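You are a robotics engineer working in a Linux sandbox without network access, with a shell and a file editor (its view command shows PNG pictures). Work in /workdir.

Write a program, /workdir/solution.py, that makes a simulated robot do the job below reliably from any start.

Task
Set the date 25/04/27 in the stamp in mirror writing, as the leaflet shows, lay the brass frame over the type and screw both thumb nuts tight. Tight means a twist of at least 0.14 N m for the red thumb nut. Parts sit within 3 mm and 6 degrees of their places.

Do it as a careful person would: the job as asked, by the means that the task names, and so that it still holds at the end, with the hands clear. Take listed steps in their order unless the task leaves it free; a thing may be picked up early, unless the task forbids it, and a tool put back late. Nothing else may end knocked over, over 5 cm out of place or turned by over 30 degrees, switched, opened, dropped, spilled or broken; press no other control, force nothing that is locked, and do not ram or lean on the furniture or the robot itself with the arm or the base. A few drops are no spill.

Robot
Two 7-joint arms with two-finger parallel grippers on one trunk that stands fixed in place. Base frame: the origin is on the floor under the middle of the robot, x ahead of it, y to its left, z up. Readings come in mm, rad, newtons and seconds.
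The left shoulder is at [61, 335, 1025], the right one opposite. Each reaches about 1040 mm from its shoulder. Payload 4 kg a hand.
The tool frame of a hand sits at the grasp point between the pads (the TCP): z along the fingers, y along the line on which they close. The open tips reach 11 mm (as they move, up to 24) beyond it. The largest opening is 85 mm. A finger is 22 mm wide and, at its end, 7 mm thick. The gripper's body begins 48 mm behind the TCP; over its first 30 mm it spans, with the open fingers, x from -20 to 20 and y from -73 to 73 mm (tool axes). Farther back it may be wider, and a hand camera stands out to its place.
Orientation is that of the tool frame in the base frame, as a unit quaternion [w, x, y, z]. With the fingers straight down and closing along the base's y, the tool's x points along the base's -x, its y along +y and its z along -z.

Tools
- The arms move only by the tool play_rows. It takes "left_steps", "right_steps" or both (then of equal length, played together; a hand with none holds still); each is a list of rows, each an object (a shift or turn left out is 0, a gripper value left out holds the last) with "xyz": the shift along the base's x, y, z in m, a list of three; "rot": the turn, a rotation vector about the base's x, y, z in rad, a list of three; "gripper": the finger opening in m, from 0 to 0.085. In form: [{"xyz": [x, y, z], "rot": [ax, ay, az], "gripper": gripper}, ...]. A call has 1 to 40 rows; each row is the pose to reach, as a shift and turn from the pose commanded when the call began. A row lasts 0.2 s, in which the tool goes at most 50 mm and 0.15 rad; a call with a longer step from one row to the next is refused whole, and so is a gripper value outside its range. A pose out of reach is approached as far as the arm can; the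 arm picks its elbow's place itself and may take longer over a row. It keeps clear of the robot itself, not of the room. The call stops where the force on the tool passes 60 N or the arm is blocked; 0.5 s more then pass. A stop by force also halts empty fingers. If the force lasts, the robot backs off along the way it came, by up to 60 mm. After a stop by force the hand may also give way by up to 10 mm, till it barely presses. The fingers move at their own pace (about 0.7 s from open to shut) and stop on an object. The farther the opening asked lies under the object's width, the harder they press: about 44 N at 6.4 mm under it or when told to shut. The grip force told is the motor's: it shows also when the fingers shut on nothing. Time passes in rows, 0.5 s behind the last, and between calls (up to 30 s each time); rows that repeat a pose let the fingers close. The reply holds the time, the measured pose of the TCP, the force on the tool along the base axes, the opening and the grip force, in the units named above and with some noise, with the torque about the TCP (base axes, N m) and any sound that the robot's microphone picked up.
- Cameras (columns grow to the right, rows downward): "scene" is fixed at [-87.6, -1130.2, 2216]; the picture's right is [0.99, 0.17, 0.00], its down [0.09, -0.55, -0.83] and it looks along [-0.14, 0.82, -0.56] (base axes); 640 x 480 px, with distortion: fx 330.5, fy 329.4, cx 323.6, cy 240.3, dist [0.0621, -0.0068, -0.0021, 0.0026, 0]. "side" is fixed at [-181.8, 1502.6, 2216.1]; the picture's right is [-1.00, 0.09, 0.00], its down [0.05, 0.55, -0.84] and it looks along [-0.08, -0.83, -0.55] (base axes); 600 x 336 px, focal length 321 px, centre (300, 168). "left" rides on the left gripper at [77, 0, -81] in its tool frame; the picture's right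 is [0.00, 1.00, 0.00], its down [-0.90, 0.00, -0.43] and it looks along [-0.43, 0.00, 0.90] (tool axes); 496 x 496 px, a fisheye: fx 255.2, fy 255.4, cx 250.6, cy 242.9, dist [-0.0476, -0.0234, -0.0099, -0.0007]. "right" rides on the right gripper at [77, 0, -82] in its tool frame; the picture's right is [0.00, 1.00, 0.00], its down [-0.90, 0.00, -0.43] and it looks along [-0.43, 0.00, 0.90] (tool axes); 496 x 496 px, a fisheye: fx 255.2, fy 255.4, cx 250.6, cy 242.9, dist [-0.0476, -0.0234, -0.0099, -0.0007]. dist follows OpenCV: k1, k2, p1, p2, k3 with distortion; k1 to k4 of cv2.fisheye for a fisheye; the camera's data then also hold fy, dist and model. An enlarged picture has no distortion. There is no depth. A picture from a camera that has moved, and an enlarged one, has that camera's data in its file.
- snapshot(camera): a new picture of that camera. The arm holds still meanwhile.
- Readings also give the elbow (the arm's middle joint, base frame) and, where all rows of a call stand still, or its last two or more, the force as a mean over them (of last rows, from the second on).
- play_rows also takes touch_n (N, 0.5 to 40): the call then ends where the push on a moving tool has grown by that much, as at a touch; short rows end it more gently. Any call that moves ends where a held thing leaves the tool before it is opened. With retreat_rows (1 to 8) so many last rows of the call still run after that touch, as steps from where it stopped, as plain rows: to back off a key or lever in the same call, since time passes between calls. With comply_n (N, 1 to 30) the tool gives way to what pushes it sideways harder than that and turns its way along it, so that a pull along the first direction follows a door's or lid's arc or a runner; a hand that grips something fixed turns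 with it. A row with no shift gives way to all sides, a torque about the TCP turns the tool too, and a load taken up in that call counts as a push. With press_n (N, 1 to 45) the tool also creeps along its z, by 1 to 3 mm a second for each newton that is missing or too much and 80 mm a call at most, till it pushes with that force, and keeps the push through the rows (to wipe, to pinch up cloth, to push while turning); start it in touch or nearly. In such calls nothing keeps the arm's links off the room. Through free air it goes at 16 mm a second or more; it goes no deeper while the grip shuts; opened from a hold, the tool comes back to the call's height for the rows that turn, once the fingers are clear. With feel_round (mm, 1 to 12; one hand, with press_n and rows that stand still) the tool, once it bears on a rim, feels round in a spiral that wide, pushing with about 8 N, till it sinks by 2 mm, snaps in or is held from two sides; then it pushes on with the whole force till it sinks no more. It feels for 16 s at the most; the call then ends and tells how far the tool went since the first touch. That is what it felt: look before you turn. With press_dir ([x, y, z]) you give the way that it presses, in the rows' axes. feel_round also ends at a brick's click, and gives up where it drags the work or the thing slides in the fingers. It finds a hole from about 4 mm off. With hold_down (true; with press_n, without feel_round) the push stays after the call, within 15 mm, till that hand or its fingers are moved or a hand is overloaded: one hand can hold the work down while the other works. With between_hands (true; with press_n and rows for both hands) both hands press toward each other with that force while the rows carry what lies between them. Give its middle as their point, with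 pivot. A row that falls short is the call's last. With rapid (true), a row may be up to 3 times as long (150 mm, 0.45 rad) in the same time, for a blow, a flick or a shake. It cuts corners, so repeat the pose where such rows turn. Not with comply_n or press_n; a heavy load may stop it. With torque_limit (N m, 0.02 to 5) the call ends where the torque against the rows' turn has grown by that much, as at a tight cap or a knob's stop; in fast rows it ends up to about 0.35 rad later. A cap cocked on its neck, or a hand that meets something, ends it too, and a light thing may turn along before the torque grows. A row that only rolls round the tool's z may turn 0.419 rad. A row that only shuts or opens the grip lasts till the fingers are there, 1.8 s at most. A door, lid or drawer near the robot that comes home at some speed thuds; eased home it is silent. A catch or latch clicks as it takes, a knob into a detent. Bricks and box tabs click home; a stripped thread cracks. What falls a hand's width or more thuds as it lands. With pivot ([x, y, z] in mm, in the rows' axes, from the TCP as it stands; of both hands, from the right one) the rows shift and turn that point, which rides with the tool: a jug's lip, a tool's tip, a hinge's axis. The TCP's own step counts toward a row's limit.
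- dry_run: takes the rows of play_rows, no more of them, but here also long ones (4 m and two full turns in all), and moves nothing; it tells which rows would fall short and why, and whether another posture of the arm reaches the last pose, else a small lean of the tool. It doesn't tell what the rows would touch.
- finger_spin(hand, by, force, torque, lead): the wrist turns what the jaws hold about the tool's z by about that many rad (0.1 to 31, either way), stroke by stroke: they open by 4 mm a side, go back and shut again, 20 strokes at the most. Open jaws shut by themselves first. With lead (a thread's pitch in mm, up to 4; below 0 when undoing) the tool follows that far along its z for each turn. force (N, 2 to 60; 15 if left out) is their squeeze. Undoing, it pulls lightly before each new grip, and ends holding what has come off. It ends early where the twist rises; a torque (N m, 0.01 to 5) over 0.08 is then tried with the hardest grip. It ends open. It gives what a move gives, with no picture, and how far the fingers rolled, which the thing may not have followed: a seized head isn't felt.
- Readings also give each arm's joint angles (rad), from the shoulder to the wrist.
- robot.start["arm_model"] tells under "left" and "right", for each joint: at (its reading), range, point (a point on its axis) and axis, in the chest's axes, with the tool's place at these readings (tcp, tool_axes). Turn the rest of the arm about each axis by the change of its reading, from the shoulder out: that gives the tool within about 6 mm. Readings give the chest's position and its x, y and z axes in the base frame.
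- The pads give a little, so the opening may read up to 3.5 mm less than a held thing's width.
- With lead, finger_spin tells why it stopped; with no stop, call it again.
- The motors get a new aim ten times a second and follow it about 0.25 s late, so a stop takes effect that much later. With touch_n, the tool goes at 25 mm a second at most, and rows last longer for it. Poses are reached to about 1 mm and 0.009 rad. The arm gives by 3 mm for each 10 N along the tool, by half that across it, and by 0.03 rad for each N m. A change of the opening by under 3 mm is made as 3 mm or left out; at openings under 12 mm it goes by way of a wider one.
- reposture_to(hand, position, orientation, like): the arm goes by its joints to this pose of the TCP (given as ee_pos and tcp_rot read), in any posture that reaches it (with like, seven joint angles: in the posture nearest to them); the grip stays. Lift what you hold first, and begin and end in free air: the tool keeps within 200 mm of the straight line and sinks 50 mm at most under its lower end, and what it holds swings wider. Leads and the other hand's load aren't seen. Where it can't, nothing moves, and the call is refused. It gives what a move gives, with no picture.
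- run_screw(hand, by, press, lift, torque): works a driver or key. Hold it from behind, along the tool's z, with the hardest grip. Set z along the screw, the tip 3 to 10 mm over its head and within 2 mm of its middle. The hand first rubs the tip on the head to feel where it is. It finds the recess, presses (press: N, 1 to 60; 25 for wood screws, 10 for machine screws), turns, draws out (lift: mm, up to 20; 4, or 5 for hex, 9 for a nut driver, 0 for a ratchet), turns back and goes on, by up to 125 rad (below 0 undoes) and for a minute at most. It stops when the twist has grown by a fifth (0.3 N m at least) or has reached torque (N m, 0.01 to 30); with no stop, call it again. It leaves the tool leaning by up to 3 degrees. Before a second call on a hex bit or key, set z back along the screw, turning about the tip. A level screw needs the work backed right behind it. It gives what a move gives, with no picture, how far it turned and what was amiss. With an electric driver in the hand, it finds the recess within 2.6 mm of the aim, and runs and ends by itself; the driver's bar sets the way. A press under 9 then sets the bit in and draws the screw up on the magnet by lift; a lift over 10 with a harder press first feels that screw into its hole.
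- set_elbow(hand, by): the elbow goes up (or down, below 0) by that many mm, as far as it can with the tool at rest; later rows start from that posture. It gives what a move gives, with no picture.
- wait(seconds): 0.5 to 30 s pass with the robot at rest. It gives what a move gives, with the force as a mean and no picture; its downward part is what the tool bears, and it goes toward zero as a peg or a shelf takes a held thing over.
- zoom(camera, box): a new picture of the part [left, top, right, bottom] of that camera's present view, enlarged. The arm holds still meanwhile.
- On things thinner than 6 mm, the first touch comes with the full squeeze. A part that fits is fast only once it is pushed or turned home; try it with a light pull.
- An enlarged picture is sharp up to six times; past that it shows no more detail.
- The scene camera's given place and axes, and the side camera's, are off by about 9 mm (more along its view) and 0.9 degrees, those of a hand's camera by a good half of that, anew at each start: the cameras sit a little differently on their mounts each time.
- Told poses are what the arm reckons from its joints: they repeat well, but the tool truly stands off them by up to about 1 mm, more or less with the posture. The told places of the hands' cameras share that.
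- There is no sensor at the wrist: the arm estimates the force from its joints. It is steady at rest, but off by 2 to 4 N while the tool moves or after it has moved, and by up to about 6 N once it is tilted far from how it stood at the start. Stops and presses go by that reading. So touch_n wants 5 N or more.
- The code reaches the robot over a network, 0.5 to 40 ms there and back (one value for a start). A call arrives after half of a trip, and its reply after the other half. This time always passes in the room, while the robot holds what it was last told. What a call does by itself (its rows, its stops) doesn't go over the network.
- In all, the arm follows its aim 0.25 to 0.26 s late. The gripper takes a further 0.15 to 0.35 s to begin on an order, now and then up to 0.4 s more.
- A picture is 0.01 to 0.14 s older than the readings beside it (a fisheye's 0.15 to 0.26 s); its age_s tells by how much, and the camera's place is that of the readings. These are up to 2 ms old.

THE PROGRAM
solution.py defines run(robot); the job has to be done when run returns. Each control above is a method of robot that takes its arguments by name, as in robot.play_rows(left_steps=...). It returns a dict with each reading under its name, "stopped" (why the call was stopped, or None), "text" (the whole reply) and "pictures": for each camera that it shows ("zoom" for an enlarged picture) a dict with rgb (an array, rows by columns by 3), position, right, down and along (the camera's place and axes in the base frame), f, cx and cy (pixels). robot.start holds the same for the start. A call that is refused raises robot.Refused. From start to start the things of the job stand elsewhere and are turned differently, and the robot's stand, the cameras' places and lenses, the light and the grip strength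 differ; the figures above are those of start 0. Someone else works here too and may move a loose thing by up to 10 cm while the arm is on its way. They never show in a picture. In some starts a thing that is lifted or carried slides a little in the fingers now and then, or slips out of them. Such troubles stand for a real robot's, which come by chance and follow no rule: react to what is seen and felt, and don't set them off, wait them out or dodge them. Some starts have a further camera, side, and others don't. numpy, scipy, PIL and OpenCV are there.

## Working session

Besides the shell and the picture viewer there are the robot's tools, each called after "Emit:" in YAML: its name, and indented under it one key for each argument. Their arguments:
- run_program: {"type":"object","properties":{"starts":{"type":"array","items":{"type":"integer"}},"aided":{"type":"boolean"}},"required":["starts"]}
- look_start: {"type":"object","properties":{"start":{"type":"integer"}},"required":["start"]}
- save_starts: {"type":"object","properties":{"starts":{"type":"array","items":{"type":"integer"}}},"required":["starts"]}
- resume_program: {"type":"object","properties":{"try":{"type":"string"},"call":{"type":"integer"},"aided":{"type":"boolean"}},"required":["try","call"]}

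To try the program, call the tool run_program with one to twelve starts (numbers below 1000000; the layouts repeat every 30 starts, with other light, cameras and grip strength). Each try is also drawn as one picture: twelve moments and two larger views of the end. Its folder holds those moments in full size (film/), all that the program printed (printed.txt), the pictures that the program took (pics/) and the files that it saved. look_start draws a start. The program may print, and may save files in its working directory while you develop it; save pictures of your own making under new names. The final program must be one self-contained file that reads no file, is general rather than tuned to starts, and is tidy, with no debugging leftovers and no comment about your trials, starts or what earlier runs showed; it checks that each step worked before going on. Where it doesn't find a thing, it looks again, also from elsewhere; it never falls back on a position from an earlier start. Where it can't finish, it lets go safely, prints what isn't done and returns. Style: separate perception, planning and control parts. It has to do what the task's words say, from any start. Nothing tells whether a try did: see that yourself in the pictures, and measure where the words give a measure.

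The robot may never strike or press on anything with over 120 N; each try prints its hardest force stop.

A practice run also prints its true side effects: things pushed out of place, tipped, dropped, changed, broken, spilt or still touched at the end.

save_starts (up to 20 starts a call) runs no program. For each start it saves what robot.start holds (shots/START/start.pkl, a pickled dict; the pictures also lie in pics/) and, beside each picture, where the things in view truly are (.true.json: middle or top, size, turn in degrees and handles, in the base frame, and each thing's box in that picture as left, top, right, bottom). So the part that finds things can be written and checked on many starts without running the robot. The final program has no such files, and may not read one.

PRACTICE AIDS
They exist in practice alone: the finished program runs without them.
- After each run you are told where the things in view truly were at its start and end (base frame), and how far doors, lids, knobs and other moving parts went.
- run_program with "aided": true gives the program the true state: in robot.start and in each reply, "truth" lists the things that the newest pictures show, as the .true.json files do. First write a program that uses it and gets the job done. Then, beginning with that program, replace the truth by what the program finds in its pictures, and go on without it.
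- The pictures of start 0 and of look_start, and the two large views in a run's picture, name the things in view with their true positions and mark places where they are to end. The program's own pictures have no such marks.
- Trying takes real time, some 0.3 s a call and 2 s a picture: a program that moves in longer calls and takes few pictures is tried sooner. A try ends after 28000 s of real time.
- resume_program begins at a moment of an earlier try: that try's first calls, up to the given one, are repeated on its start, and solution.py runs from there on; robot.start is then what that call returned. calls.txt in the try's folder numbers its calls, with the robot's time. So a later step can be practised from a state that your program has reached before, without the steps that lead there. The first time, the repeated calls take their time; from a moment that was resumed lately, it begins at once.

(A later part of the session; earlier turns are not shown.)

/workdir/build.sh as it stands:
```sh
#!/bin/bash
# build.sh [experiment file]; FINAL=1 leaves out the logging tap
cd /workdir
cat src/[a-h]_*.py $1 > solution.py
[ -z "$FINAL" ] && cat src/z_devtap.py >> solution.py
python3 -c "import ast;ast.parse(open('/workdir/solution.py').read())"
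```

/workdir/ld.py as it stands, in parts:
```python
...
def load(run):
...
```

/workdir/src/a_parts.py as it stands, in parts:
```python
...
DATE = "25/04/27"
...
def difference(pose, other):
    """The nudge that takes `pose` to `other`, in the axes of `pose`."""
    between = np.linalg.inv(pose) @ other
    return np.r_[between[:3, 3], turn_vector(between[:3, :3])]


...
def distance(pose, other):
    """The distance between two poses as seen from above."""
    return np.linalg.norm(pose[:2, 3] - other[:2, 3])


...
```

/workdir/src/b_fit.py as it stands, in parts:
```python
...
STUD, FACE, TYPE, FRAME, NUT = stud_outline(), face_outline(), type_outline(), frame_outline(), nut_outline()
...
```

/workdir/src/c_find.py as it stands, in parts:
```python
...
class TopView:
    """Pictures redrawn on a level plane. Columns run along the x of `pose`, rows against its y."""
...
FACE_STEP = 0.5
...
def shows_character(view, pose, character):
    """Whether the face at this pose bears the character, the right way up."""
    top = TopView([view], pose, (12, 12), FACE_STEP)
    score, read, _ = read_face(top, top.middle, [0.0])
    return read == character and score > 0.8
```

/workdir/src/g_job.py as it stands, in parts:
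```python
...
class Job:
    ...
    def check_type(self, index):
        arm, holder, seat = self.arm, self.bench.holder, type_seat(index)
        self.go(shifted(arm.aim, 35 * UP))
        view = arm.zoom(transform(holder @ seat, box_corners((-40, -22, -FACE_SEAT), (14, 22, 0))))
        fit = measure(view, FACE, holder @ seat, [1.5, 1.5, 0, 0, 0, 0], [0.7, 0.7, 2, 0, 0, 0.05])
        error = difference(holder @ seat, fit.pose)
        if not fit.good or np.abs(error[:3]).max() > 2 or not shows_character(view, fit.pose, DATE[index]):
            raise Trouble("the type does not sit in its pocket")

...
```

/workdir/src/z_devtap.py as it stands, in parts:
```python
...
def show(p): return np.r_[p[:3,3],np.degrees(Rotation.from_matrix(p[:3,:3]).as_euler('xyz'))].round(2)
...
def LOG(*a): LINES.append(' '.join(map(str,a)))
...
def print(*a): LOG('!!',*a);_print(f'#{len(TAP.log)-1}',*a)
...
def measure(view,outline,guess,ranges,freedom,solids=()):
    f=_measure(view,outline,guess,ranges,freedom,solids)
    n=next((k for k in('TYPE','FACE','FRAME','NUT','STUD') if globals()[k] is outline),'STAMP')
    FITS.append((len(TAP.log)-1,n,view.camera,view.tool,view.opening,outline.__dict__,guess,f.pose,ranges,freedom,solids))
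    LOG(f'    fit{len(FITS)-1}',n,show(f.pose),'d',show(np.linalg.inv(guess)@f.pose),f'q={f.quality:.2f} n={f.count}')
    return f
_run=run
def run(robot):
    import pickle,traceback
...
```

View /workdir/pics/m.png

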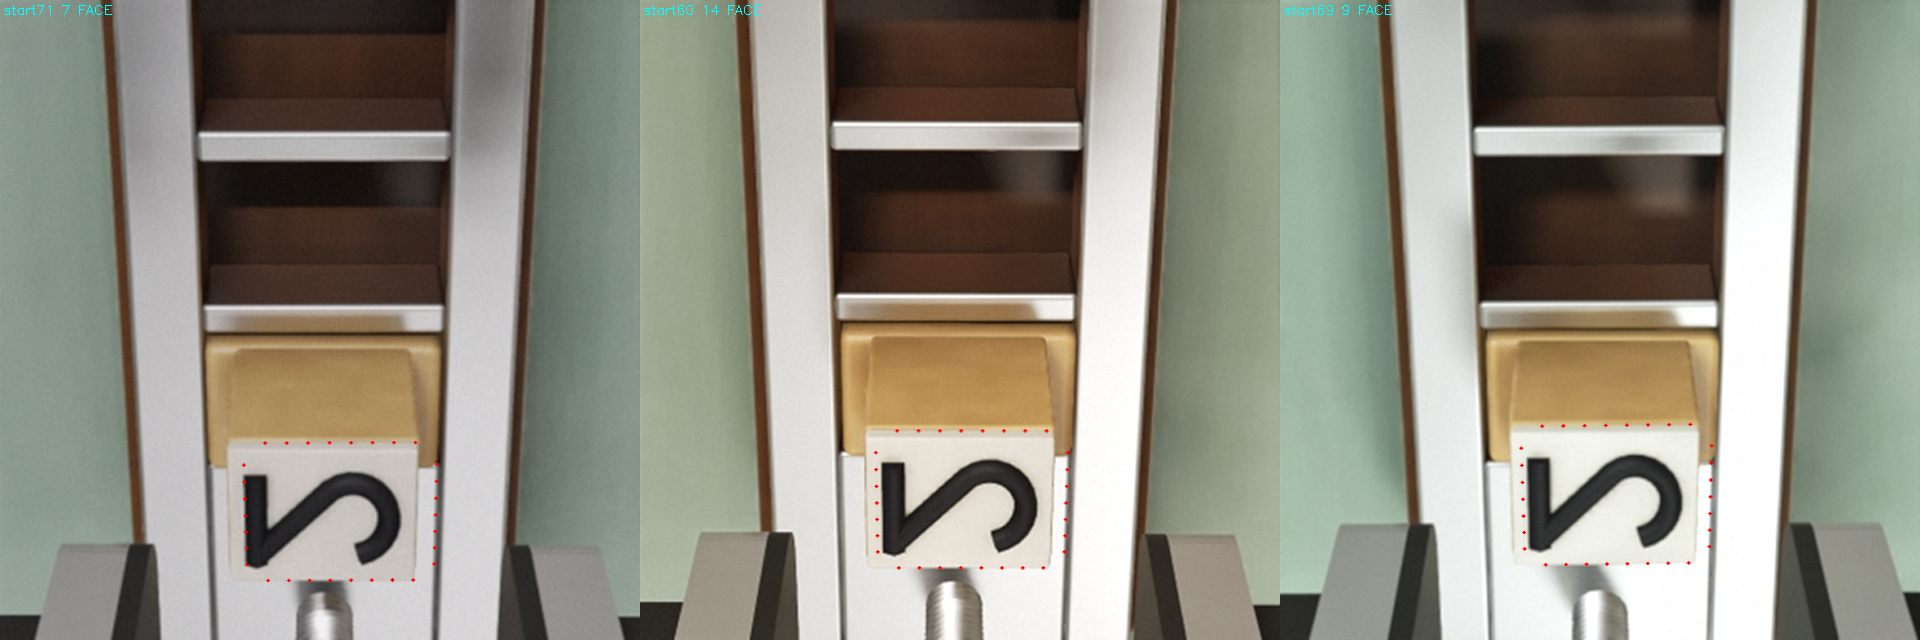

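```bash
cd /workdir && sed -n 70,90p runs/011_start71/log.txt | cut -c1-330; python3 - <<'EOF'
import pickle
L=pickle.load(open('runs/011_start71/log.pkl','rb'))
print(L[43][2]['text']); print(L[43][1])
EOF
ls runs/011_start71 runs/011_start71/film
```

```text
> pick_type ['2']
> read_rack []
  #36 t=49.0 play_rows {'left_steps': 6} p=[297.8, 532.3, 888.2] F=[0.9, 0.7, 0.0] T=[0.01, 0.29, 0.0] w=84.7 g=0.1 j=[-0.79, 0.25, -0.1, 2.16, 0.04, 0.73, -1.71] 
  #37 zoom {'camera': 'left', 'box': [180, 37, 321, 179]}
  #38 zoom {'camera': 'left', 'box': [179, 156, 323, 291]}
  #39 t=53.3 play_rows {'left_steps': 7} p=[290.1, 575.7, 790.6] F=[1.0, 1.2, 1.2] T=[-0.17, 0.3, -0.06] w=30.0 g=0.1 j=[-0.88, 0.53, -0.07, 2.2, 0.08, 0.41, -1.63] 
  #40 zoom {'camera': 'left', 'box': [211, 241, 290, 314]}
    fit10 TYPE [292.35 573.69 758.25  -0.    -0.   -44.57] d [ 0.25 -0.24 -0.3  -0.   -0.   -0.94] q=1.00 n=57
  #41 t=55.0 play_rows {'left_steps': 6, 'touch_n': 14.0} p=[291.2, 575.2, 768.7] F=[0.3, 0.9, 1.1] T=[-0.12, 0.16, 0.02] w=30.0 g=0.1 j=[-0.85, 0.59, -0.04, 2.22, 0.09, 0.33, -1.64] 
  #42 t=56.4 play_rows {'left_steps': 1} p=[291.2, 575.2, 768.8] F=[0.2, 0.8, 1.2] T=[-0.11, 0.16, 0.01] w=16.6 g=39.6 j=[-0.85, 0.59, -0.04, 2.22, 0.09, 0.34, -1.64] 
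> insert_type []
> align [37.0]
  #43 t=58.2 play_rows {'left_steps': 12} p=[392.3, 558.7, 834.8] F=[-0.7, 0.8, 2.2] T=[-0.08, -0.07, -0.03] w=0.0 g=32.3 j=[-0.67, 0.52, -0.09, 1.95, 0.08, 0.68, -1.82] stopped in row 7 (left hand): the held thing left the tool; the commanded pose is now the measured one
!! set_type: the arm was stopped: stopped in row 7 (left hand): the held thing left the tool; the commanded pose is now the measured one
> look_round []
  #44 t=60.3 play_rows {'left_steps': 8} p=[188.2, 613.8, 929.2] F=[0.0, 0.8, 0.7] T=[-0.13, 0.14, -0.02] w=85.1 g=0.2 j=[-1.15, 0.17, 0.0, 2.09, 0.0, 0.88, -1.16] 
  #45 snapshot {'camera': 'left'}
  #46 t=62.3 play_rows {'left_steps': 7} p=[315.7, 472.9, 929.6] F=[-0.9, 2.5, 0.9] T=[-0.75, 0.02, -0.01] w=85.1 g=0.0 j=[-0.7, 0.14, -0.21, 2.14, 0.03, 0.87, -1.83] 
  #47 snapshot {'camera': 'left'}
  #48 t=64.2 play_rows {'left_steps': 7} p=[444.5, 332.9, 929.8] F=[0.7, 0.2, 0.8] T=[-0.18, 0.28, -0.06] w=85.1 g=0.1 j=[-0.29, 0.35, -0.36, 1.87, 0.15, 0.95, -2.45] 
  #49 snapshot {'camera': 'left'}
time_s: 58.2
left_ee_pos: [392.3, 558.7, 834.8]
left_tcp_rot: [-0.001, 0.386, 0.923, 0.0]
left_wrist_force: [-0.7, 0.8, 2.2]
left_ft_torque: [-0.08, -0.07, -0.03]
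left_gripper_width: 0.0
left_gripper_force: 32.3
left_joint angles: [-0.672, 0.524, -0.093, 1.948, 0.075, 0.677, -1.815]
left_elbow: [220.8, 465.0, 1390.0]
right_ee_pos: [263.3, -109.2, 1075.3]
right_tcp_rot: [0.0, 0.0, 1.0, 0.001]
right_wrist_force: [1.4, 0.0, -1.1]
right_ft_torque: [-0.13, 0.24, 0.03]
right_gripper_width: 85.1
right_gripper_force: 0.1
right_joint angles: [0.789, -0.019, -0.033, 1.785, -0.002, 1.375, 2.321]
right_elbow: [57.9, -339.9, 1444.9]
left joints allow a turn about the tool's z of: [5.934, -2.443]
chest position: [-0.1, 0.1, 1025.0]
chest axes: [[1.0, -0.0001, 0.0], [0.0001, 1.0, 0.0], [0.0, 0.0, 1.0]]
stopped in row 7 (left hand): the held thing left the tool; the commanded pose is now the measured one
{'left_steps': [{'xyz': [0.0, 0.0, 0.03293493931758849], 'rot': [-2.1725899298565072e-20, 9.931677527241012e-20, -8.390885106693507e-17]}, {'xyz': [0.0, 0.0, 0.06586987863517708], 'rot': [-2.1725899298565072e-20, 9.931677527241012e-20, -8.390885106693507e-17]}, {'xyz': [0.0, 0.0, 0.06586987863517708], 'rot': [0.0, 0.0, 0.0]}, {'xyz': [0.033432387338770186, -0.005332012855510357, 0.06586987863517708], 'rot': [0.00029558334723635515, 0.00033173909483013203, -0.005447573912562166]}, {'xyz': [0.06686477467754037, -0.010664025711020826, 0.06586987863517708], 'rot': [0.0005893711225485414, 0.0006650932803523392, -0.010895146363213003]}, {'xyz': [0.10029716201631055, -0.015996038566531184, 0.06586987863517708], 'rot': [0.000881358913536293, 0.0010000576775825454, -0.016342716817791234]}, {'xyz': [0.13372954935508075, -0.021328051422041652, 0.06586987863517708], 'rot': [0.0011715423077103906, 0.0013366274074393101, -0.021790284742114863]}, {'xyz': [0.16716193669385093, -0.02666006427755201, 0.06586987863517708], 'rot': [0.0014599168924484599, 0.00167479759069489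, -0.027237849601969524]}, {'xyz': [0.16716193669385093, -0.02666006427755201, 0.06586987863517708], 'rot': [0.0014599168924484592, 0.0016747975906948895, -0.027237849601969403]}, {'xyz': [0.16716193669385093, -0.02666006427755201, 0.05352088165556904], 'rot': [0.0014599168924484599, 0.00167479759069489, -0.027237849601969524]}, {'xyz': [0.16716193669385093, -0.02666006427755201, 0.05352088165556904], 'rot': [0.0014599168924484592, 0.0016747975906948895, -0.027237849601969403]}, {'xyz': [0.16716193669385093, -0.02666006427755201, 0.05352088165556904], 'rot': [0.0014599168924484592, 0.0016747975906948895, -0.027237849601969403]}]}
runs/011_start71:
calls.txt
film
film.png
fits.pkl
log.pkl
log.txt
pics
printed.txt
solution.py

runs/011_start71/film:
00_0s.png
01_10s.png
02_18s.png
03_29s.png
04_34s.png
05_46s.png
06_53s.png
07_68s.png
08_75s.png
09_90s.png
10_98s.png
11_105s.png
```

View /workdir/runs/011_start71/film.png

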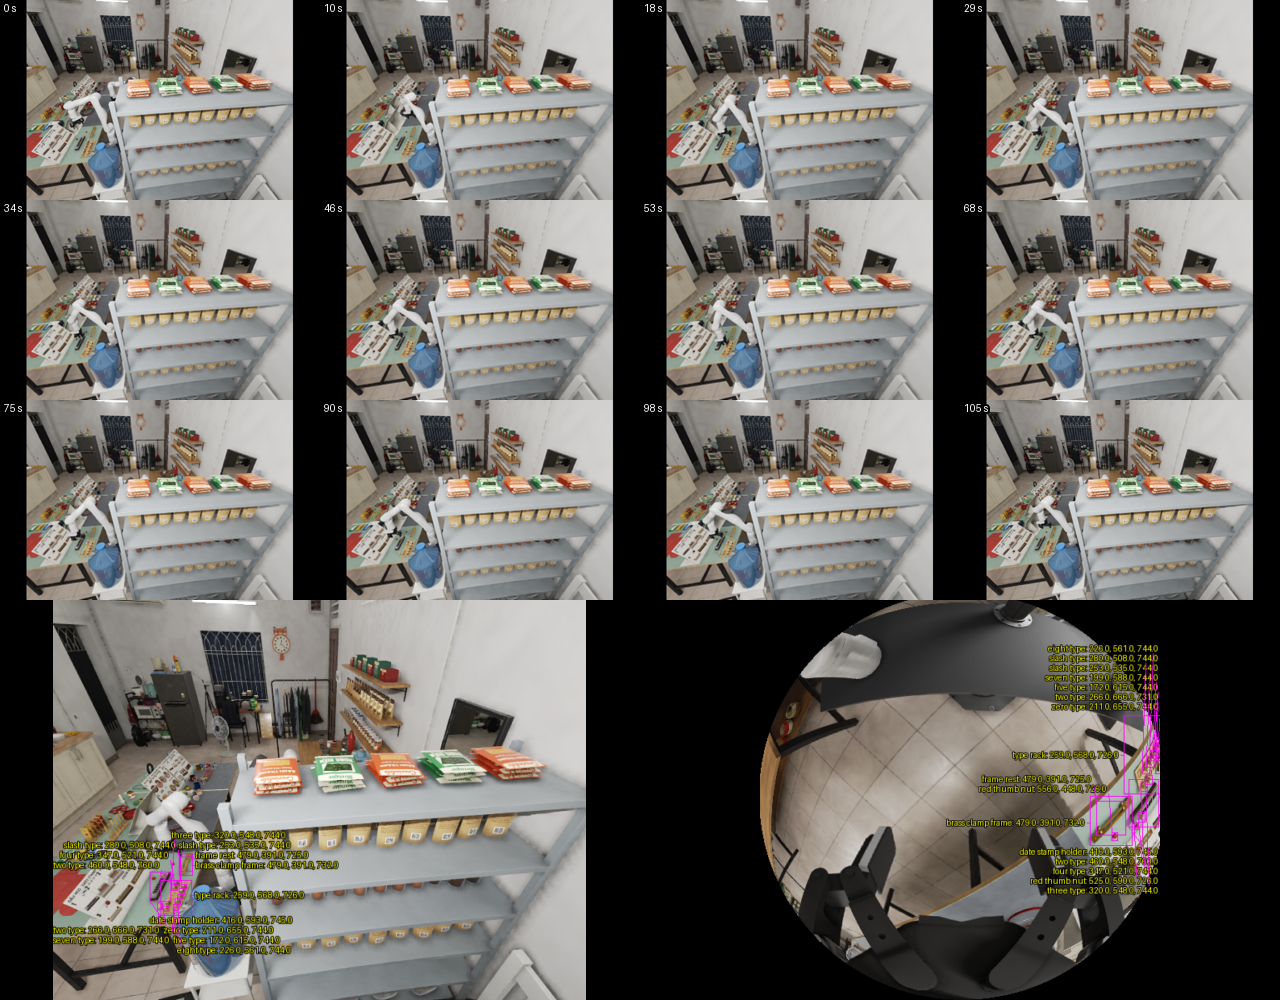

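```bash
cd /workdir && python3 - <<'EOF'
import re
p='src/c_find.py';s=open(p).read()
s=s.replace('''    """Whether the face at this pose bears the character, the right way up."""
    top = TopView([view], pose, (12, 12), FACE_STEP)
    score, read, _ = read_face(top, top.middle, [0.0])
    return read == character and score > 0.8''','''    """Whether a face with this character lies at this pose, the right way up."""
    top = TopView([view], pose, (12, 12), FACE_STEP)
    score, read, place = read_face(top, top.middle, [0.0])
    return read == character and score > 0.8 and distance(place, pose) < 1.7''')
open(p,'w').write(s)
p='src/g_job.py';s=open(p).read()
s=s.replace('''        fit = measure(view, FACE, holder @ seat, [1.5, 1.5, 0, 0, 0, 0], [0.7, 0.7, 2, 0, 0, 0.05])
        error = difference(holder @ seat, fit.pose)
        if not fit.good or np.abs(error[:3]).max() > 2 or not shows_character(view, fit.pose, DATE[index]):
''','''        if not shows_character(view, holder @ seat, DATE[index]):
''')
open(p,'w').write(s)
p='src/z_devtap.py';s=open(p).read()
s=s.replace("_run=run\n","""_read_face=read_face
def read_face(top,pixel,yaws):
    r=_read_face(top,pixel,yaws)
    if len(yaws)==1: LOG('    face',r[1],round(r[0],2),show(np.linalg.inv(top.pose)@r[2])[:2])
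    return r
_run=run
""")
open(p,'w').write(s)
EOF
./build.sh; python3 -c "import solution"
```

```text
(no output)
```

Emit:
run_program:
  starts: [62,63,64,66,68,70,72,74,75,76,77,79]

```text
start 62: the program ran to its end; ended at 867 s after 410 calls; force stops 0; side effects: none; picture: runs/012_start62/film.png
truly, at the start (base frame, mm): date stamp holder middle [783.0, 199.0, 745.0], turned -73.0 degrees; zero type middle [688.0, 377.0, 744.0], turned -91.0 degrees; two type middle [687.0, 301.0, 744.0], turned -91.0 degrees; two type middle [686.0, 263.0, 744.0], turned -91.0 degrees; four type middle [685.0, 187.0, 744.0], turned -91.0 degrees; five type middle [632.0, 378.0, 744.0], turned -91.0 degrees; seven type middle [632.0, 340.0, 744.0], turned -91.0 degrees; slash type middle [630.0, 264.0, 744.0], turned -91.0 degrees; slash type middle [630.0, 226.0, 744.0], turned -91.0 degrees; brass clamp frame middle [685.0, -33.0, 732.0], turned -89.0 degrees; red thumb nut middle [799.0, 11.0, 726.0], turned 54.0 degrees; red thumb nut middle [591.0, 43.0, 726.0], turned 111.0 degrees; eight type middle [631.0, 302.0, 744.0], turned -91.0 degrees; one type middle [688.0, 339.0, 744.0], turned -91.0 degrees; type rack middle [659.0, 282.0, 726.0], turned -91.0 degrees; drinking water tap middle [270.0, 465.0, 807.0], turned to 0.0 degrees (shut 0.0, open 25.0)
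truly, at the end (base frame, mm): date stamp holder middle [756.0, 267.0, 745.0], turned -90.0 degrees; zero type middle [756.0, 258.0, 760.0], turned -89.0 degrees; two type middle [756.0, 204.0, 760.0], turned -90.0 degrees; two type middle [756.0, 312.0, 760.0], turned -90.0 degrees; four type middle [756.0, 276.0, 760.0], turned -90.0 degrees; five type middle [756.0, 222.0, 760.0], turned -90.0 degrees; seven type middle [756.0, 330.0, 760.0], turned -90.0 degrees; slash type middle [756.0, 241.0, 760.0], turned -90.0 degrees; slash type middle [756.0, 295.0, 760.0], turned -90.0 degrees; brass clamp frame middle [756.0, 268.0, 758.0], turned -90.0 degrees; red thumb nut middle [756.0, 178.0, 767.0], turned 70.0 degrees; red thumb nut middle [756.0, 356.0, 767.0], turned -141.0 degrees; three type middle [685.0, 225.0, 744.0], turned -91.0 degrees; frame rest middle [685.0, -33.0, 725.0], turned -89.0 degrees; type rack middle [658.0, 282.0, 726.0], turned -91.0 degrees; eight type middle [631.0, 302.0, 744.0], turned -91.0 degrees
truly, parts that move: drinking water tap turns from 0 (shut) to 25 (open) degrees: 0 at the start, 0 to 0 on the way, 0 at the end
#122 set_type: the type does not sit in the hand as it did

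start 63: the program ran to its end; ended at 857 s after 425 calls; force stops 0; side effects: none; picture: runs/012_start63/film.png
truly, at the start (base frame, mm): date stamp holder middle [506.0, 515.0, 745.0], turned 132.0 degrees; zero type middle [229.0, 637.0, 744.0], turned -35.0 degrees; two type middle [291.0, 594.0, 744.0], turned -35.0 degrees; two type middle [322.0, 572.0, 744.0], turned -35.0 degrees; four type middle [385.0, 528.0, 744.0], turned -35.0 degrees; five type middle [197.0, 592.0, 744.0], turned -35.0 degrees; seven type middle [228.0, 570.0, 744.0], turned -35.0 degrees; slash type middle [290.0, 526.0, 744.0], turned -35.0 degrees; slash type middle [321.0, 504.0, 744.0], turned -35.0 degrees; brass clamp frame middle [528.0, 381.0, 732.0], turned -52.0 degrees; red thumb nut middle [596.0, 403.0, 726.0], turned 86.0 degrees; red thumb nut middle [420.0, 625.0, 726.0], turned -178.0 degrees; three type middle [353.0, 550.0, 744.0], turned -35.0 degrees; date stamp leaflet middle [565.0, 749.0, 853.0], turned -45.0 degrees; eight type middle [259.0, 548.0, 744.0], turned -35.0 degrees; type rack middle [291.0, 560.0, 726.0], turned -35.0 degrees
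truly, at the end (base frame, mm): date stamp holder middle [507.0, 511.0, 745.0], turned 131.0 degrees; zero type middle [512.0, 504.0, 760.0], turned -49.0 degrees; two type middle [478.0, 545.0, 760.0], turned -51.0 degrees; two type middle [548.0, 463.0, 760.0], turned -50.0 degrees; four type middle [501.0, 518.0, 760.0], turned -50.0 degrees; five type middle [536.0, 477.0, 760.0], turned -49.0 degrees; seven type middle [466.0, 559.0, 760.0], turned -50.0 degrees; slash type middle [489.0, 532.0, 760.0], turned -50.0 degrees; slash type middle [524.0, 491.0, 760.0], turned -50.0 degrees; brass clamp frame middle [507.0, 511.0, 758.0], turned -50.0 degrees; red thumb nut middle [565.0, 443.0, 767.0], turned -86.0 degrees; red thumb nut middle [449.0, 578.0, 767.0], turned 170.0 degrees; frame rest middle [528.0, 381.0, 725.0], turned -51.0 degrees; three type middle [353.0, 550.0, 744.0], turned -35.0 degrees; eight type middle [259.0, 548.0, 744.0], turned -35.0 degrees; type rack middle [291.0, 560.0, 726.0], turned -35.0 degrees
#138 put_nut_on: the holder is no longer where it was
#149 put_nut_on: the holder is not to be seen

start 64: the program ran to its end; ended at 809 s after 385 calls; force stops 0; side effects: none; picture: runs/012_start64/film.png
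truly, at the start (base frame, mm): date stamp holder middle [634.0, 408.0, 745.0], turned -37.0 degrees; zero type middle [347.0, 731.0, 744.0], turned -45.0 degrees; two type middle [401.0, 677.0, 744.0], turned -45.0 degrees; two type middle [427.0, 650.0, 744.0], turned -45.0 degrees; four type middle [481.0, 596.0, 744.0], turned -45.0 degrees; five type middle [307.0, 692.0, 744.0], turned -45.0 degrees; seven type middle [334.0, 665.0, 744.0], turned -45.0 degrees; slash type middle [387.0, 611.0, 744.0], turned -45.0 degrees; slash type middle [414.0, 584.0, 744.0], turned -45.0 degrees; brass clamp frame middle [392.0, 422.0, 732.0], turned -55.0 degrees; red thumb nut middle [515.0, 306.0, 726.0], turned 70.0 degrees; red thumb nut middle [536.0, 508.0, 726.0], turned -148.0 degrees; three type middle [454.0, 623.0, 744.0], turned -45.0 degrees; date stamp leaflet middle [565.0, 749.0, 853.0], turned -45.0 degrees; eight type middle [361.0, 638.0, 744.0], turned -45.0 degrees; type rack middle [394.0, 644.0, 726.0], turned -45.0 degrees
truly, at the end (base frame, mm): date stamp holder middle [640.0, 404.0, 745.0], turned -42.0 degrees; zero type middle [647.0, 398.0, 760.0], turned -42.0 degrees; two type middle [687.0, 362.0, 760.0], turned -42.0 degrees; two type middle [607.0, 434.0, 760.0], turned -42.0 degrees; four type middle [634.0, 410.0, 760.0], turned -42.0 degrees; five type middle [674.0, 374.0, 760.0], turned -42.0 degrees; seven type middle [593.0, 446.0, 760.0], turned -42.0 degrees; slash type middle [660.0, 386.0, 760.0], turned -42.0 degrees; slash type middle [620.0, 422.0, 760.0], turned -42.0 degrees; brass clamp frame middle [641.0, 404.0, 758.0], turned -42.0 degrees; red thumb nut middle [706.0, 345.0, 767.0], turned -57.0 degrees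; red thumb nut middle [574.0, 464.0, 767.0], turned -171.0 degrees; frame rest middle [392.0, 422.0, 725.0], turned -55.0 degrees; three type middle [454.0, 623.0, 744.0], turned -45.0 degrees; eight type middle [361.0, 638.0, 744.0], turned -45.0 degrees; type rack middle [394.0, 644.0, 726.0], turned -45.0 degrees

start 66: the program ran to its end; ended at 971 s after 482 calls; force stops 0; side effects: none; picture: runs/012_start66/film.png
truly, at the start (base frame, mm): date stamp holder middle [739.0, -390.0, 745.0], turned 41.0 degrees; zero type middle [714.0, -243.0, 744.0], turned -135.0 degrees; two type middle [660.0, -297.0, 744.0], turned -135.0 degrees; two type middle [634.0, -324.0, 744.0], turned -135.0 degrees; four type middle [580.0, -378.0, 744.0], turned -135.0 degrees; five type middle [674.0, -203.0, 744.0], turned -135.0 degrees; seven type middle [648.0, -230.0, 744.0], turned -135.0 degrees; slash type middle [594.0, -284.0, 744.0], turned -135.0 degrees; slash type middle [567.0, -311.0, 744.0], turned -135.0 degrees; brass clamp frame middle [510.0, -516.0, 732.0], turned -167.0 degrees; red thumb nut middle [392.0, -424.0, 726.0], turned 113.0 degrees; red thumb nut middle [467.0, -393.0, 726.0], turned 87.0 degrees; drinking water tap middle [484.0, 103.0, 807.0], turned to 0.0 degrees (shut 0.0, open 25.0); frame rest middle [510.0, -516.0, 725.0], turned -167.0 degrees; eight type middle [621.0, -257.0, 744.0], turned -135.0 degrees; three type middle [607.0, -351.0, 744.0], turned -135.0 degrees
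truly, at the end (base frame, mm): date stamp holder middle [790.0, -429.0, 745.0], turned 43.0 degrees; zero type middle [783.0, -436.0, 760.0], turned -137.0 degrees; two type middle [823.0, -399.0, 760.0], turned -138.0 degrees; two type middle [743.0, -472.0, 760.0], turned -138.0 degrees; four type middle [796.0, -423.0, 760.0], turned -137.0 degrees; five type middle [756.0, -460.0, 760.0], turned -137.0 degrees; seven type middle [836.0, -387.0, 760.0], turned -138.0 degrees; slash type middle [770.0, -448.0, 760.0], turned -137.0 degrees; slash type middle [809.0, -411.0, 760.0], turned -138.0 degrees; brass clamp frame middle [790.0, -429.0, 758.0], turned -138.0 degrees; red thumb nut middle [855.0, -369.0, 767.0], turned 55.0 degrees; red thumb nut middle [724.0, -490.0, 767.0], turned 134.0 degrees; three type middle [603.0, -347.0, 744.0], turned -136.0 degrees; frame rest middle [510.0, -516.0, 725.0], turned -167.0 degrees; type rack middle [625.0, -288.0, 726.0], turned -136.0 degrees; eight type middle [619.0, -254.0, 744.0], turned -136.0 degrees
truly, parts that move: drinking water tap turns from 0 (shut) to 25 (open) degrees: 0 at the start, 0 to 0 on the way, 0 at the end
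#345 tighten: the fingers did not get hold of the nut
#379 tighten: the nut is not on its stud
#434 tighten: the holder is no longer where it was
#453 tighten: the holder is no longer where it was
#481 tighten: the holder is no longer where it was
#481 Stopped: gave up after 5 tries. Not done: tightening the nuts.

start 68: the program ran to its end; ended at 311 s after 201 calls; force stops 0; side effects: none; picture: runs/012_start68/film.png
truly, at the start (base frame, mm): date stamp holder middle [778.0, 143.0, 745.0], turned -84.0 degrees; zero type middle [689.0, 386.0, 744.0], turned -86.0 degrees; two type middle [694.0, 310.0, 744.0], turned -86.0 degrees; two type middle [696.0, 273.0, 744.0], turned -86.0 degrees; four type middle [701.0, 197.0, 744.0], turned -86.0 degrees; five type middle [633.0, 383.0, 744.0], turned -86.0 degrees; seven type middle [635.0, 345.0, 744.0], turned -86.0 degrees; slash type middle [640.0, 269.0, 744.0], turned -86.0 degrees; slash type middle [643.0, 231.0, 744.0], turned -86.0 degrees; brass clamp frame middle [610.0, 3.0, 732.0], turned -91.0 degrees; red thumb nut middle [782.0, 316.0, 726.0], turned 41.0 degrees; red thumb nut middle [712.0, 121.0, 726.0], turned 11.0 degrees; eight type middle [638.0, 307.0, 744.0], turned -86.0 degrees; one type middle [691.0, 348.0, 744.0], turned -86.0 degrees; type rack middle [667.0, 290.0, 726.0], turned -86.0 degrees; drinking water tap middle [270.0, 465.0, 807.0], turned to 0.0 degrees (shut 0.0, open 25.0)
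truly, at the end (base frame, mm): date stamp holder middle [576.0, 226.0, 745.0], turned -90.0 degrees; zero type middle [576.0, 217.0, 760.0], turned -90.0 degrees; two type middle [576.0, 163.0, 760.0], turned -90.0 degrees; four type middle [576.0, 236.0, 760.0], turned -90.0 degrees; five type middle [575.0, 181.0, 760.0], turned -90.0 degrees; slash type middle [576.0, 199.0, 760.0], turned -90.0 degrees; slash type middle [576.0, 253.0, 760.0], turned -90.0 degrees; brass clamp frame middle [672.0, -35.0, 725.0], turned 150.0 degrees; red thumb nut middle [712.0, 121.0, 726.0], turned 11.0 degrees; three type middle [698.0, 235.0, 744.0], turned -86.0 degrees; frame rest middle [609.0, 4.0, 725.0], turned -92.0 degrees; eight type middle [638.0, 307.0, 744.0], turned -86.0 degrees; type rack middle [667.0, 290.0, 726.0], turned -86.0 degrees; one type middle [691.0, 348.0, 744.0], turned -86.0 degrees; date stamp leaflet middle [979.0, 230.0, 853.0], turned -90.0 degrees
truly, parts that move: drinking water tap turns from 0 (shut) to 25 (open) degrees: 0 at the start, 0 to 0 on the way, 0 at the end
#112 set_type: the type does not sit in the hand as it did
#151 lay_frame: the holder is no longer where it was
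#161 lay_frame: the arm was stopped: stopped in row 21 (left hand): the held thing left the tool; the commanded pose is now the measured one
#174 lay_frame: the fingers shut to 0.0 mm instead of on the frame
#187 lay_frame: the arm was stopped: stopped in row 5 (left hand): the held thing left the tool; the commanded pose is now the measured one
#200 lay_frame: the fingers shut to 0.0 mm instead of on the frame
#200 Stopped: gave up after 5 tries. Not done: laying the frame, putting on both nuts, tightening the nuts.

start 70: the program ran to its end; ended at 807 s after 400 calls; force stops 0; side effects: none; picture: runs/012_start70/film.png
truly, at the start (base frame, mm): date stamp holder middle [607.0, -482.0, 745.0], turned -125.0 degrees; zero type middle [718.0, -234.0, 744.0], turned -138.0 degrees; two type middle [661.0, -285.0, 744.0], turned -138.0 degrees; two type middle [633.0, -311.0, 744.0], turned -138.0 degrees; four type middle [577.0, -362.0, 744.0], turned -138.0 degrees; five type middle [680.0, -193.0, 744.0], turned -138.0 degrees; seven type middle [652.0, -218.0, 744.0], turned -138.0 degrees; slash type middle [595.0, -269.0, 744.0], turned -138.0 degrees; slash type middle [567.0, -295.0, 744.0], turned -138.0 degrees; brass clamp frame middle [438.0, -471.0, 732.0], turned -122.0 degrees; red thumb nut middle [713.0, -381.0, 726.0], turned 138.0 degrees; red thumb nut middle [293.0, -602.0, 726.0], turned 24.0 degrees; drinking water tap middle [484.0, 103.0, 807.0], turned to 0.0 degrees (shut 0.0, open 25.0); frame rest middle [438.0, -471.0, 725.0], turned -122.0 degrees; mailer leaflet middle [510.0, -857.0, 853.0], turned 45.0 degrees; three type middle [605.0, -336.0, 744.0], turned -138.0 degrees
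truly, at the end (base frame, mm): date stamp holder middle [582.0, -469.0, 745.0], turned -161.0 degrees; zero type middle [574.0, -472.0, 760.0], turned -160.0 degrees; two type middle [523.0, -490.0, 760.0], turned -161.0 degrees; two type middle [625.0, -454.0, 760.0], turned -161.0 degrees; four type middle [591.0, -466.0, 760.0], turned -160.0 degrees; five type middle [540.0, -484.0, 760.0], turned -161.0 degrees; seven type middle [642.0, -448.0, 760.0], turned -160.0 degrees; slash type middle [557.0, -478.0, 760.0], turned -161.0 degrees; slash type middle [608.0, -459.0, 760.0], turned -161.0 degrees; brass clamp frame middle [583.0, -468.0, 758.0], turned -160.0 degrees; red thumb nut middle [498.0, -498.0, 767.0], turned 40.0 degrees; red thumb nut middle [666.0, -439.0, 766.0], turned -9.0 degrees; frame rest middle [438.0, -471.0, 725.0], turned -122.0 degrees; three type middle [605.0, -336.0, 744.0], turned -138.0 degrees; type rack middle [628.0, -277.0, 726.0], turned -138.0 degrees; eight type middle [624.0, -244.0, 744.0], turned -138.0 degrees
truly, parts that move: drinking water tap turns from 0 (shut) to 25 (open) degrees: 0 at the start, 0 to 0 on the way, 0 at the end

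start 72: the program ran to its end; ended at 847 s after 406 calls; force stops 0; side effects: none; picture: runs/012_start72/film.png
truly, at the start (base frame, mm): date stamp holder middle [502.0, -606.0, 745.0], turned 27.0 degrees; zero type middle [739.0, -268.0, 744.0], turned -132.0 degrees; two type middle [687.0, -324.0, 744.0], turned -132.0 degrees; two type middle [662.0, -352.0, 744.0], turned -132.0 degrees; four type middle [611.0, -408.0, 744.0], turned -132.0 degrees; five type middle [697.0, -230.0, 744.0], turned -132.0 degrees; seven type middle [672.0, -258.0, 744.0], turned -132.0 degrees; slash type middle [620.0, -314.0, 744.0], turned -132.0 degrees; slash type middle [595.0, -343.0, 744.0], turned -132.0 degrees; brass clamp frame middle [416.0, -446.0, 732.0], turned -135.0 degrees; red thumb nut middle [422.0, -721.0, 726.0], turned 15.0 degrees; red thumb nut middle [692.0, -435.0, 726.0], turned 90.0 degrees; drinking water tap middle [484.0, 103.0, 807.0], turned to 0.0 degrees (shut 0.0, open 25.0); frame rest middle [416.0, -446.0, 725.0], turned -135.0 degrees; mailer leaflet middle [510.0, -857.0, 853.0], turned 45.0 degrees; three type middle [636.0, -380.0, 744.0], turned -132.0 degrees
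truly, at the end (base frame, mm): date stamp holder middle [502.0, -590.0, 745.0], turned 16.0 degrees; zero type middle [493.0, -593.0, 760.0], turned -164.0 degrees; two type middle [441.0, -607.0, 760.0], turned -164.0 degrees; two type middle [546.0, -578.0, 760.0], turned -165.0 degrees; four type middle [510.0, -588.0, 760.0], turned -164.0 degrees; five type middle [459.0, -602.0, 760.0], turned -164.0 degrees; seven type middle [563.0, -573.0, 760.0], turned -164.0 degrees; slash type middle [476.0, -597.0, 760.0], turned -164.0 degrees; slash type middle [528.0, -583.0, 760.0], turned -164.0 degrees; brass clamp frame middle [503.0, -589.0, 758.0], turned -165.0 degrees; red thumb nut middle [416.0, -614.0, 767.0], turned 45.0 degrees; red thumb nut middle [588.0, -566.0, 766.0], turned 48.0 degrees; frame rest middle [416.0, -446.0, 725.0], turned -135.0 degrees; three type middle [636.0, -380.0, 744.0], turned -132.0 degrees; eight type middle [646.0, -286.0, 744.0], turned -132.0 degrees; type rack middle [654.0, -319.0, 726.0], turned -132.0 degrees
truly, parts that move: drinking water tap turns from 0 (shut) to 25 (open) degrees: 0 at the start, 0 to 0 on the way, 0 at the end

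start 74: the program ran to its end; ended at 295 s after 190 calls; force stops 0; side effects: none; picture: runs/012_start74/film.png
truly, at the start (base frame, mm): date stamp holder middle [864.0, 298.0, 745.0], turned -93.0 degrees; zero type middle [722.0, 489.0, 744.0], turned -92.0 degrees; two type middle [719.0, 413.0, 744.0], turned -92.0 degrees; two type middle [718.0, 375.0, 744.0], turned -92.0 degrees; four type middle [716.0, 299.0, 744.0], turned -92.0 degrees; five type middle [666.0, 490.0, 744.0], turned -92.0 degrees; seven type middle [665.0, 452.0, 744.0], turned -92.0 degrees; slash type middle [662.0, 376.0, 744.0], turned -92.0 degrees; slash type middle [661.0, 338.0, 744.0], turned -92.0 degrees; brass clamp frame middle [678.0, 59.0, 732.0], turned -98.0 degrees; red thumb nut middle [784.0, 336.0, 726.0], turned -168.0 degrees; drinking water tap middle [320.0, 565.0, 807.0], turned to 0.0 degrees (shut 0.0, open 25.0); eight type middle [663.0, 414.0, 744.0], turned -92.0 degrees; type rack middle [691.0, 395.0, 726.0], turned -92.0 degrees; three type middle [717.0, 337.0, 744.0], turned -92.0 degrees; one type middle [720.0, 451.0, 744.0], turned -92.0 degrees
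truly, at the end (base frame, mm): date stamp holder middle [763.0, 210.0, 745.0], turned -99.0 degrees; zero type middle [762.0, 202.0, 760.0], turned -99.0 degrees; two type middle [770.0, 255.0, 760.0], turned -99.0 degrees; two type middle [753.0, 148.0, 760.0], turned -99.0 degrees; four type middle [764.0, 220.0, 760.0], turned -99.0 degrees; five type middle [756.0, 166.0, 760.0], turned -99.0 degrees; seven type middle [773.0, 272.0, 760.0], turned -99.0 degrees; slash type middle [759.0, 184.0, 760.0], turned -99.0 degrees; slash type middle [767.0, 237.0, 760.0], turned -99.0 degrees; brass clamp frame middle [763.0, 211.0, 758.0], turned -99.0 degrees; red thumb nut middle [699.0, 226.0, 726.0], turned 114.0 degrees; three type middle [717.0, 337.0, 744.0], turned -92.0 degrees; frame rest middle [678.0, 59.0, 725.0], turned -98.0 degrees; type rack middle [691.0, 395.0, 726.0], turned -92.0 degrees; eight type middle [663.0, 414.0, 744.0], turned -92.0 degrees; one type middle [720.0, 451.0, 744.0], turned -92.0 degrees
truly, parts that move: drinking water tap turns from 0 (shut) to 25 (open) degrees: 0 at the start, 0 to 0 on the way, 0 at the end
#145 lay_frame: the frame does not lie on the types
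#157 lay_frame: the holder is not to be seen
#167 lay_frame: the holder is not to be seen
#177 lay_frame: the holder is not to be seen
#188 lay_frame: the holder is not to be seen
#188 Stopped: gave up after 5 tries. Not done: laying the frame, putting on both nuts, tightening the nuts.

start 75: the program ran to its end; ended at 275 s after 182 calls; force stops 0; side effects: none; picture: runs/012_start75/film.png
truly, at the start (base frame, mm): date stamp holder middle [715.0, -58.0, 745.0], turned -129.0 degrees; zero type middle [722.0, 367.0, 744.0], turned -98.0 degrees; two type middle [712.0, 292.0, 744.0], turned -98.0 degrees; two type middle [707.0, 254.0, 744.0], turned -98.0 degrees; four type middle [696.0, 179.0, 744.0], turned -98.0 degrees; five type middle [667.0, 375.0, 744.0], turned -98.0 degrees; seven type middle [661.0, 337.0, 744.0], turned -98.0 degrees; slash type middle [651.0, 262.0, 744.0], turned -98.0 degrees; slash type middle [646.0, 224.0, 744.0], turned -98.0 degrees; brass clamp frame middle [567.0, -26.0, 732.0], turned -80.0 degrees; red thumb nut middle [579.0, 155.0, 726.0], turned -19.0 degrees; red thumb nut middle [781.0, 168.0, 726.0], turned 160.0 degrees; eight type middle [656.0, 299.0, 744.0], turned -98.0 degrees; type rack middle [682.0, 277.0, 726.0], turned -98.0 degrees; three type middle [702.0, 217.0, 744.0], turned -98.0 degrees; one type middle [717.0, 330.0, 744.0], turned -98.0 degrees
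truly, at the end (base frame, mm): date stamp holder middle [683.0, 6.0, 745.0], turned -117.0 degrees; zero type middle [680.0, -2.0, 760.0], turned -117.0 degrees; two type middle [655.0, -50.0, 760.0], turned -117.0 degrees; two type middle [704.0, 46.0, 760.0], turned -117.0 degrees; four type middle [687.0, 14.0, 760.0], turned -117.0 degrees; five type middle [663.0, -34.0, 760.0], turned -117.0 degrees; seven type middle [712.0, 62.0, 760.0], turned -117.0 degrees; slash type middle [696.0, 30.0, 760.0], turned -117.0 degrees; slash type middle [671.0, -18.0, 760.0], turned -117.0 degrees; brass clamp frame middle [628.0, 91.0, 728.0], turned -154.0 degrees; red thumb nut middle [579.0, 155.0, 726.0], turned -19.0 degrees; red thumb nut middle [781.0, 168.0, 726.0], turned 160.0 degrees; three type middle [701.0, 217.0, 744.0], turned -98.0 degrees; frame rest middle [567.0, -26.0, 725.0], turned -80.0 degrees; eight type middle [656.0, 300.0, 744.0], turned -98.0 degrees; type rack middle [681.0, 277.0, 726.0], turned -98.0 degrees
#135 lay_frame: the holder is no longer where it was
#145 lay_frame: the holder is not to be seen
#157 lay_frame: the holder is no longer where it was
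#167 lay_frame: the holder is not to be seen
#177 lay_frame: the holder is not to be seen
#177 Stopped: gave up after 5 tries. Not done: laying the frame, putting on both nuts, tightening the nuts.

start 76: the program ran to its end; ended at 180 s after 120 calls; force stops 0; side effects: none; picture: runs/012_start76/film.png
truly, at the start (base frame, mm): date stamp holder middle [643.0, -551.0, 745.0], turned -148.0 degrees; zero type middle [764.0, -279.0, 744.0], turned -143.0 degrees; two type middle [703.0, -325.0, 744.0], turned -143.0 degrees; two type middle [672.0, -348.0, 744.0], turned -143.0 degrees; four type middle [611.0, -393.0, 744.0], turned -143.0 degrees; five type middle [730.0, -234.0, 744.0], turned -143.0 degrees; seven type middle [700.0, -257.0, 744.0], turned -143.0 degrees; slash type middle [639.0, -303.0, 744.0], turned -143.0 degrees; slash type middle [608.0, -325.0, 744.0], turned -143.0 degrees; brass clamp frame middle [477.0, -541.0, 732.0], turned -110.0 degrees; red thumb nut middle [773.0, -355.0, 726.0], turned -147.0 degrees; red thumb nut middle [327.0, -573.0, 726.0], turned 53.0 degrees; drinking water tap middle [520.0, 67.0, 807.0], turned to 0.0 degrees (shut 0.0, open 25.0); frame rest middle [477.0, -541.0, 725.0], turned -110.0 degrees; eight type middle [669.0, -280.0, 744.0], turned -143.0 degrees; type rack middle [671.0, -314.0, 726.0], turned -143.0 degrees
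truly, at the end (base frame, mm): date stamp holder middle [644.0, -550.0, 745.0], turned -148.0 degrees; zero type middle [637.0, -555.0, 760.0], turned -147.0 degrees; two type middle [591.0, -584.0, 760.0], turned -148.0 degrees; two type middle [672.0, -348.0, 744.0], turned -143.0 degrees; four type middle [655.0, -544.0, 765.0], turned -148.0 degrees; five type middle [607.0, -574.0, 760.0], turned -147.0 degrees; seven type middle [700.0, -257.0, 744.0], turned -143.0 degrees; slash type middle [622.0, -564.0, 760.0], turned -148.0 degrees; slash type middle [608.0, -325.0, 744.0], turned -143.0 degrees; brass clamp frame middle [477.0, -541.0, 732.0], turned -110.0 degrees; red thumb nut middle [773.0, -355.0, 726.0], turned -147.0 degrees; red thumb nut middle [327.0, -573.0, 726.0], turned 53.0 degrees; three type middle [642.0, -370.0, 744.0], turned -143.0 degrees; frame rest middle [477.0, -541.0, 725.0], turned -110.0 degrees; type rack middle [671.0, -314.0, 726.0], turned -143.0 degrees; eight type middle [669.0, -280.0, 744.0], turned -143.0 degrees
truly, parts that move: drinking water tap turns from 0 (shut) to 25 (open) degrees: 0 at the start, 0 to 0 on the way, 0 at the end
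#70 set_type: the type does not sit in the hand as it did
#86 set_type: the type does not sit in its pocket
#97 set_type: no type '4' is to be seen
#108 set_type: no type '4' is to be seen
#119 set_type: no type '4' is to be seen
#119 Stopped: gave up after 5 tries. Not done: setting the characters 4/27, laying the frame, putting on both nuts, tightening the nuts.

start 77: the program ran to its end; ended at 847 s after 416 calls; force stops 0; side effects: none; picture: runs/012_start77/film.png
truly, at the start (base frame, mm): date stamp holder middle [591.0, 395.0, 745.0], turned -15.0 degrees; zero type middle [248.0, 635.0, 744.0], turned -51.0 degrees; two type middle [296.0, 576.0, 744.0], turned -51.0 degrees; two type middle [320.0, 547.0, 744.0], turned -51.0 degrees; four type middle [369.0, 488.0, 744.0], turned -51.0 degrees; five type middle [205.0, 599.0, 744.0], turned -51.0 degrees; seven type middle [229.0, 570.0, 744.0], turned -51.0 degrees; slash type middle [277.0, 511.0, 744.0], turned -51.0 degrees; slash type middle [301.0, 482.0, 744.0], turned -51.0 degrees; brass clamp frame middle [469.0, 356.0, 732.0], turned -45.0 degrees; red thumb nut middle [456.0, 465.0, 726.0], turned 152.0 degrees; red thumb nut middle [465.0, 531.0, 726.0], turned 143.0 degrees; three type middle [344.0, 518.0, 744.0], turned -51.0 degrees; one type middle [272.0, 606.0, 744.0], turned -51.0 degrees; type rack middle [287.0, 544.0, 726.0], turned -51.0 degrees; eight type middle [253.0, 541.0, 744.0], turned -51.0 degrees
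truly, at the end (base frame, mm): date stamp holder middle [616.0, 425.0, 745.0], turned -3.0 degrees; zero type middle [626.0, 425.0, 760.0], turned -3.0 degrees; two type middle [679.0, 422.0, 760.0], turned -2.0 degrees; two type middle [572.0, 427.0, 760.0], turned -3.0 degrees; four type middle [608.0, 425.0, 760.0], turned -2.0 degrees; five type middle [662.0, 423.0, 760.0], turned -3.0 degrees; seven type middle [554.0, 428.0, 760.0], turned -2.0 degrees; slash type middle [644.0, 424.0, 760.0], turned -3.0 degrees; slash type middle [590.0, 426.0, 760.0], turned -2.0 degrees; brass clamp frame middle [617.0, 425.0, 758.0], turned -2.0 degrees; red thumb nut middle [705.0, 421.0, 767.0], turned -96.0 degrees; red thumb nut middle [527.0, 429.0, 767.0], turned 45.0 degrees; three type middle [344.0, 518.0, 744.0], turned -51.0 degrees; frame rest middle [469.0, 356.0, 725.0], turned -45.0 degrees; type rack middle [287.0, 544.0, 726.0], turned -51.0 degrees; eight type middle [253.0, 541.0, 744.0], turned -51.0 degrees
#362 tighten: the holder is no longer where it was
#382 tighten: the fingers did not get hold of the nut
#388 tighten: the holder is not to be seen
#394 tighten: the holder is not to be seen
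#414 tighten: the holder is no longer where it was
#414 Stopped: gave up after 5 tries. Not done: tightening the nuts.

start 79: the program ran to its end; ended at 173 s after 116 calls; force stops 0; side effects: none; picture: runs/012_start79/film.png
truly, at the start (base frame, mm): date stamp holder middle [642.0, -398.0, 745.0], turned 58.0 degrees; zero type middle [680.0, -225.0, 744.0], turned -132.0 degrees; two type middle [629.0, -281.0, 744.0], turned -132.0 degrees; two type middle [603.0, -309.0, 744.0], turned -132.0 degrees; four type middle [552.0, -366.0, 744.0], turned -132.0 degrees; five type middle [638.0, -187.0, 744.0], turned -132.0 degrees; seven type middle [612.0, -215.0, 744.0], turned -132.0 degrees; slash type middle [562.0, -272.0, 744.0], turned -132.0 degrees; slash type middle [536.0, -300.0, 744.0], turned -132.0 degrees; brass clamp frame middle [398.0, -444.0, 732.0], turned -131.0 degrees; red thumb nut middle [321.0, -576.0, 726.0], turned -49.0 degrees; red thumb nut middle [473.0, -577.0, 726.0], turned 8.0 degrees; drinking water tap middle [449.0, 138.0, 807.0], turned to 0.0 degrees (shut 0.0, open 25.0); frame rest middle [398.0, -444.0, 725.0], turned -131.0 degrees; eight type middle [587.0, -244.0, 744.0], turned -132.0 degrees; mailer leaflet middle [475.0, -821.0, 853.0], turned 45.0 degrees
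truly, at the end (base frame, mm): date stamp holder middle [641.0, -401.0, 745.0], turned 58.0 degrees; zero type middle [549.0, -431.0, 727.0], turned 58.0 degrees; two type middle [608.0, -454.0, 760.0], turned -122.0 degrees; two type middle [603.0, -309.0, 744.0], turned -132.0 degrees; four type middle [552.0, -366.0, 744.0], turned -132.0 degrees; five type middle [617.0, -438.0, 760.0], turned -122.0 degrees; seven type middle [612.0, -215.0, 744.0], turned -132.0 degrees; slash type middle [626.0, -423.0, 760.0], turned -122.0 degrees; slash type middle [536.0, -300.0, 744.0], turned -132.0 degrees; brass clamp frame middle [398.0, -444.0, 732.0], turned -131.0 degrees; red thumb nut middle [321.0, -576.0, 726.0], turned -49.0 degrees; red thumb nut middle [473.0, -577.0, 726.0], turned 8.0 degrees; frame rest middle [398.0, -444.0, 725.0], turned -131.0 degrees; three type middle [578.0, -338.0, 744.0], turned -132.0 degrees; eight type middle [587.0, -244.0, 744.0], turned -132.0 degrees; type rack middle [595.0, -277.0, 726.0], turned -132.0 degrees
truly, parts that move: drinking water tap turns from 0 (shut) to 25 (open) degrees: 0 at the start, 0 to 0 on the way, 0 at the end
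#70 set_type: the arm did not get to its goal
#81 set_type: the type does not sit in the hand as it did
#91 set_type: the type does not sit in the hand as it did
#101 set_type: the type does not sit in the hand as it did
#111 set_type: the type does not sit in the hand as it did
#111 Stopped: gave up after 5 tries. Not done: setting the characters 04/27, laying the frame, putting on both nuts, tightening the nuts.
```

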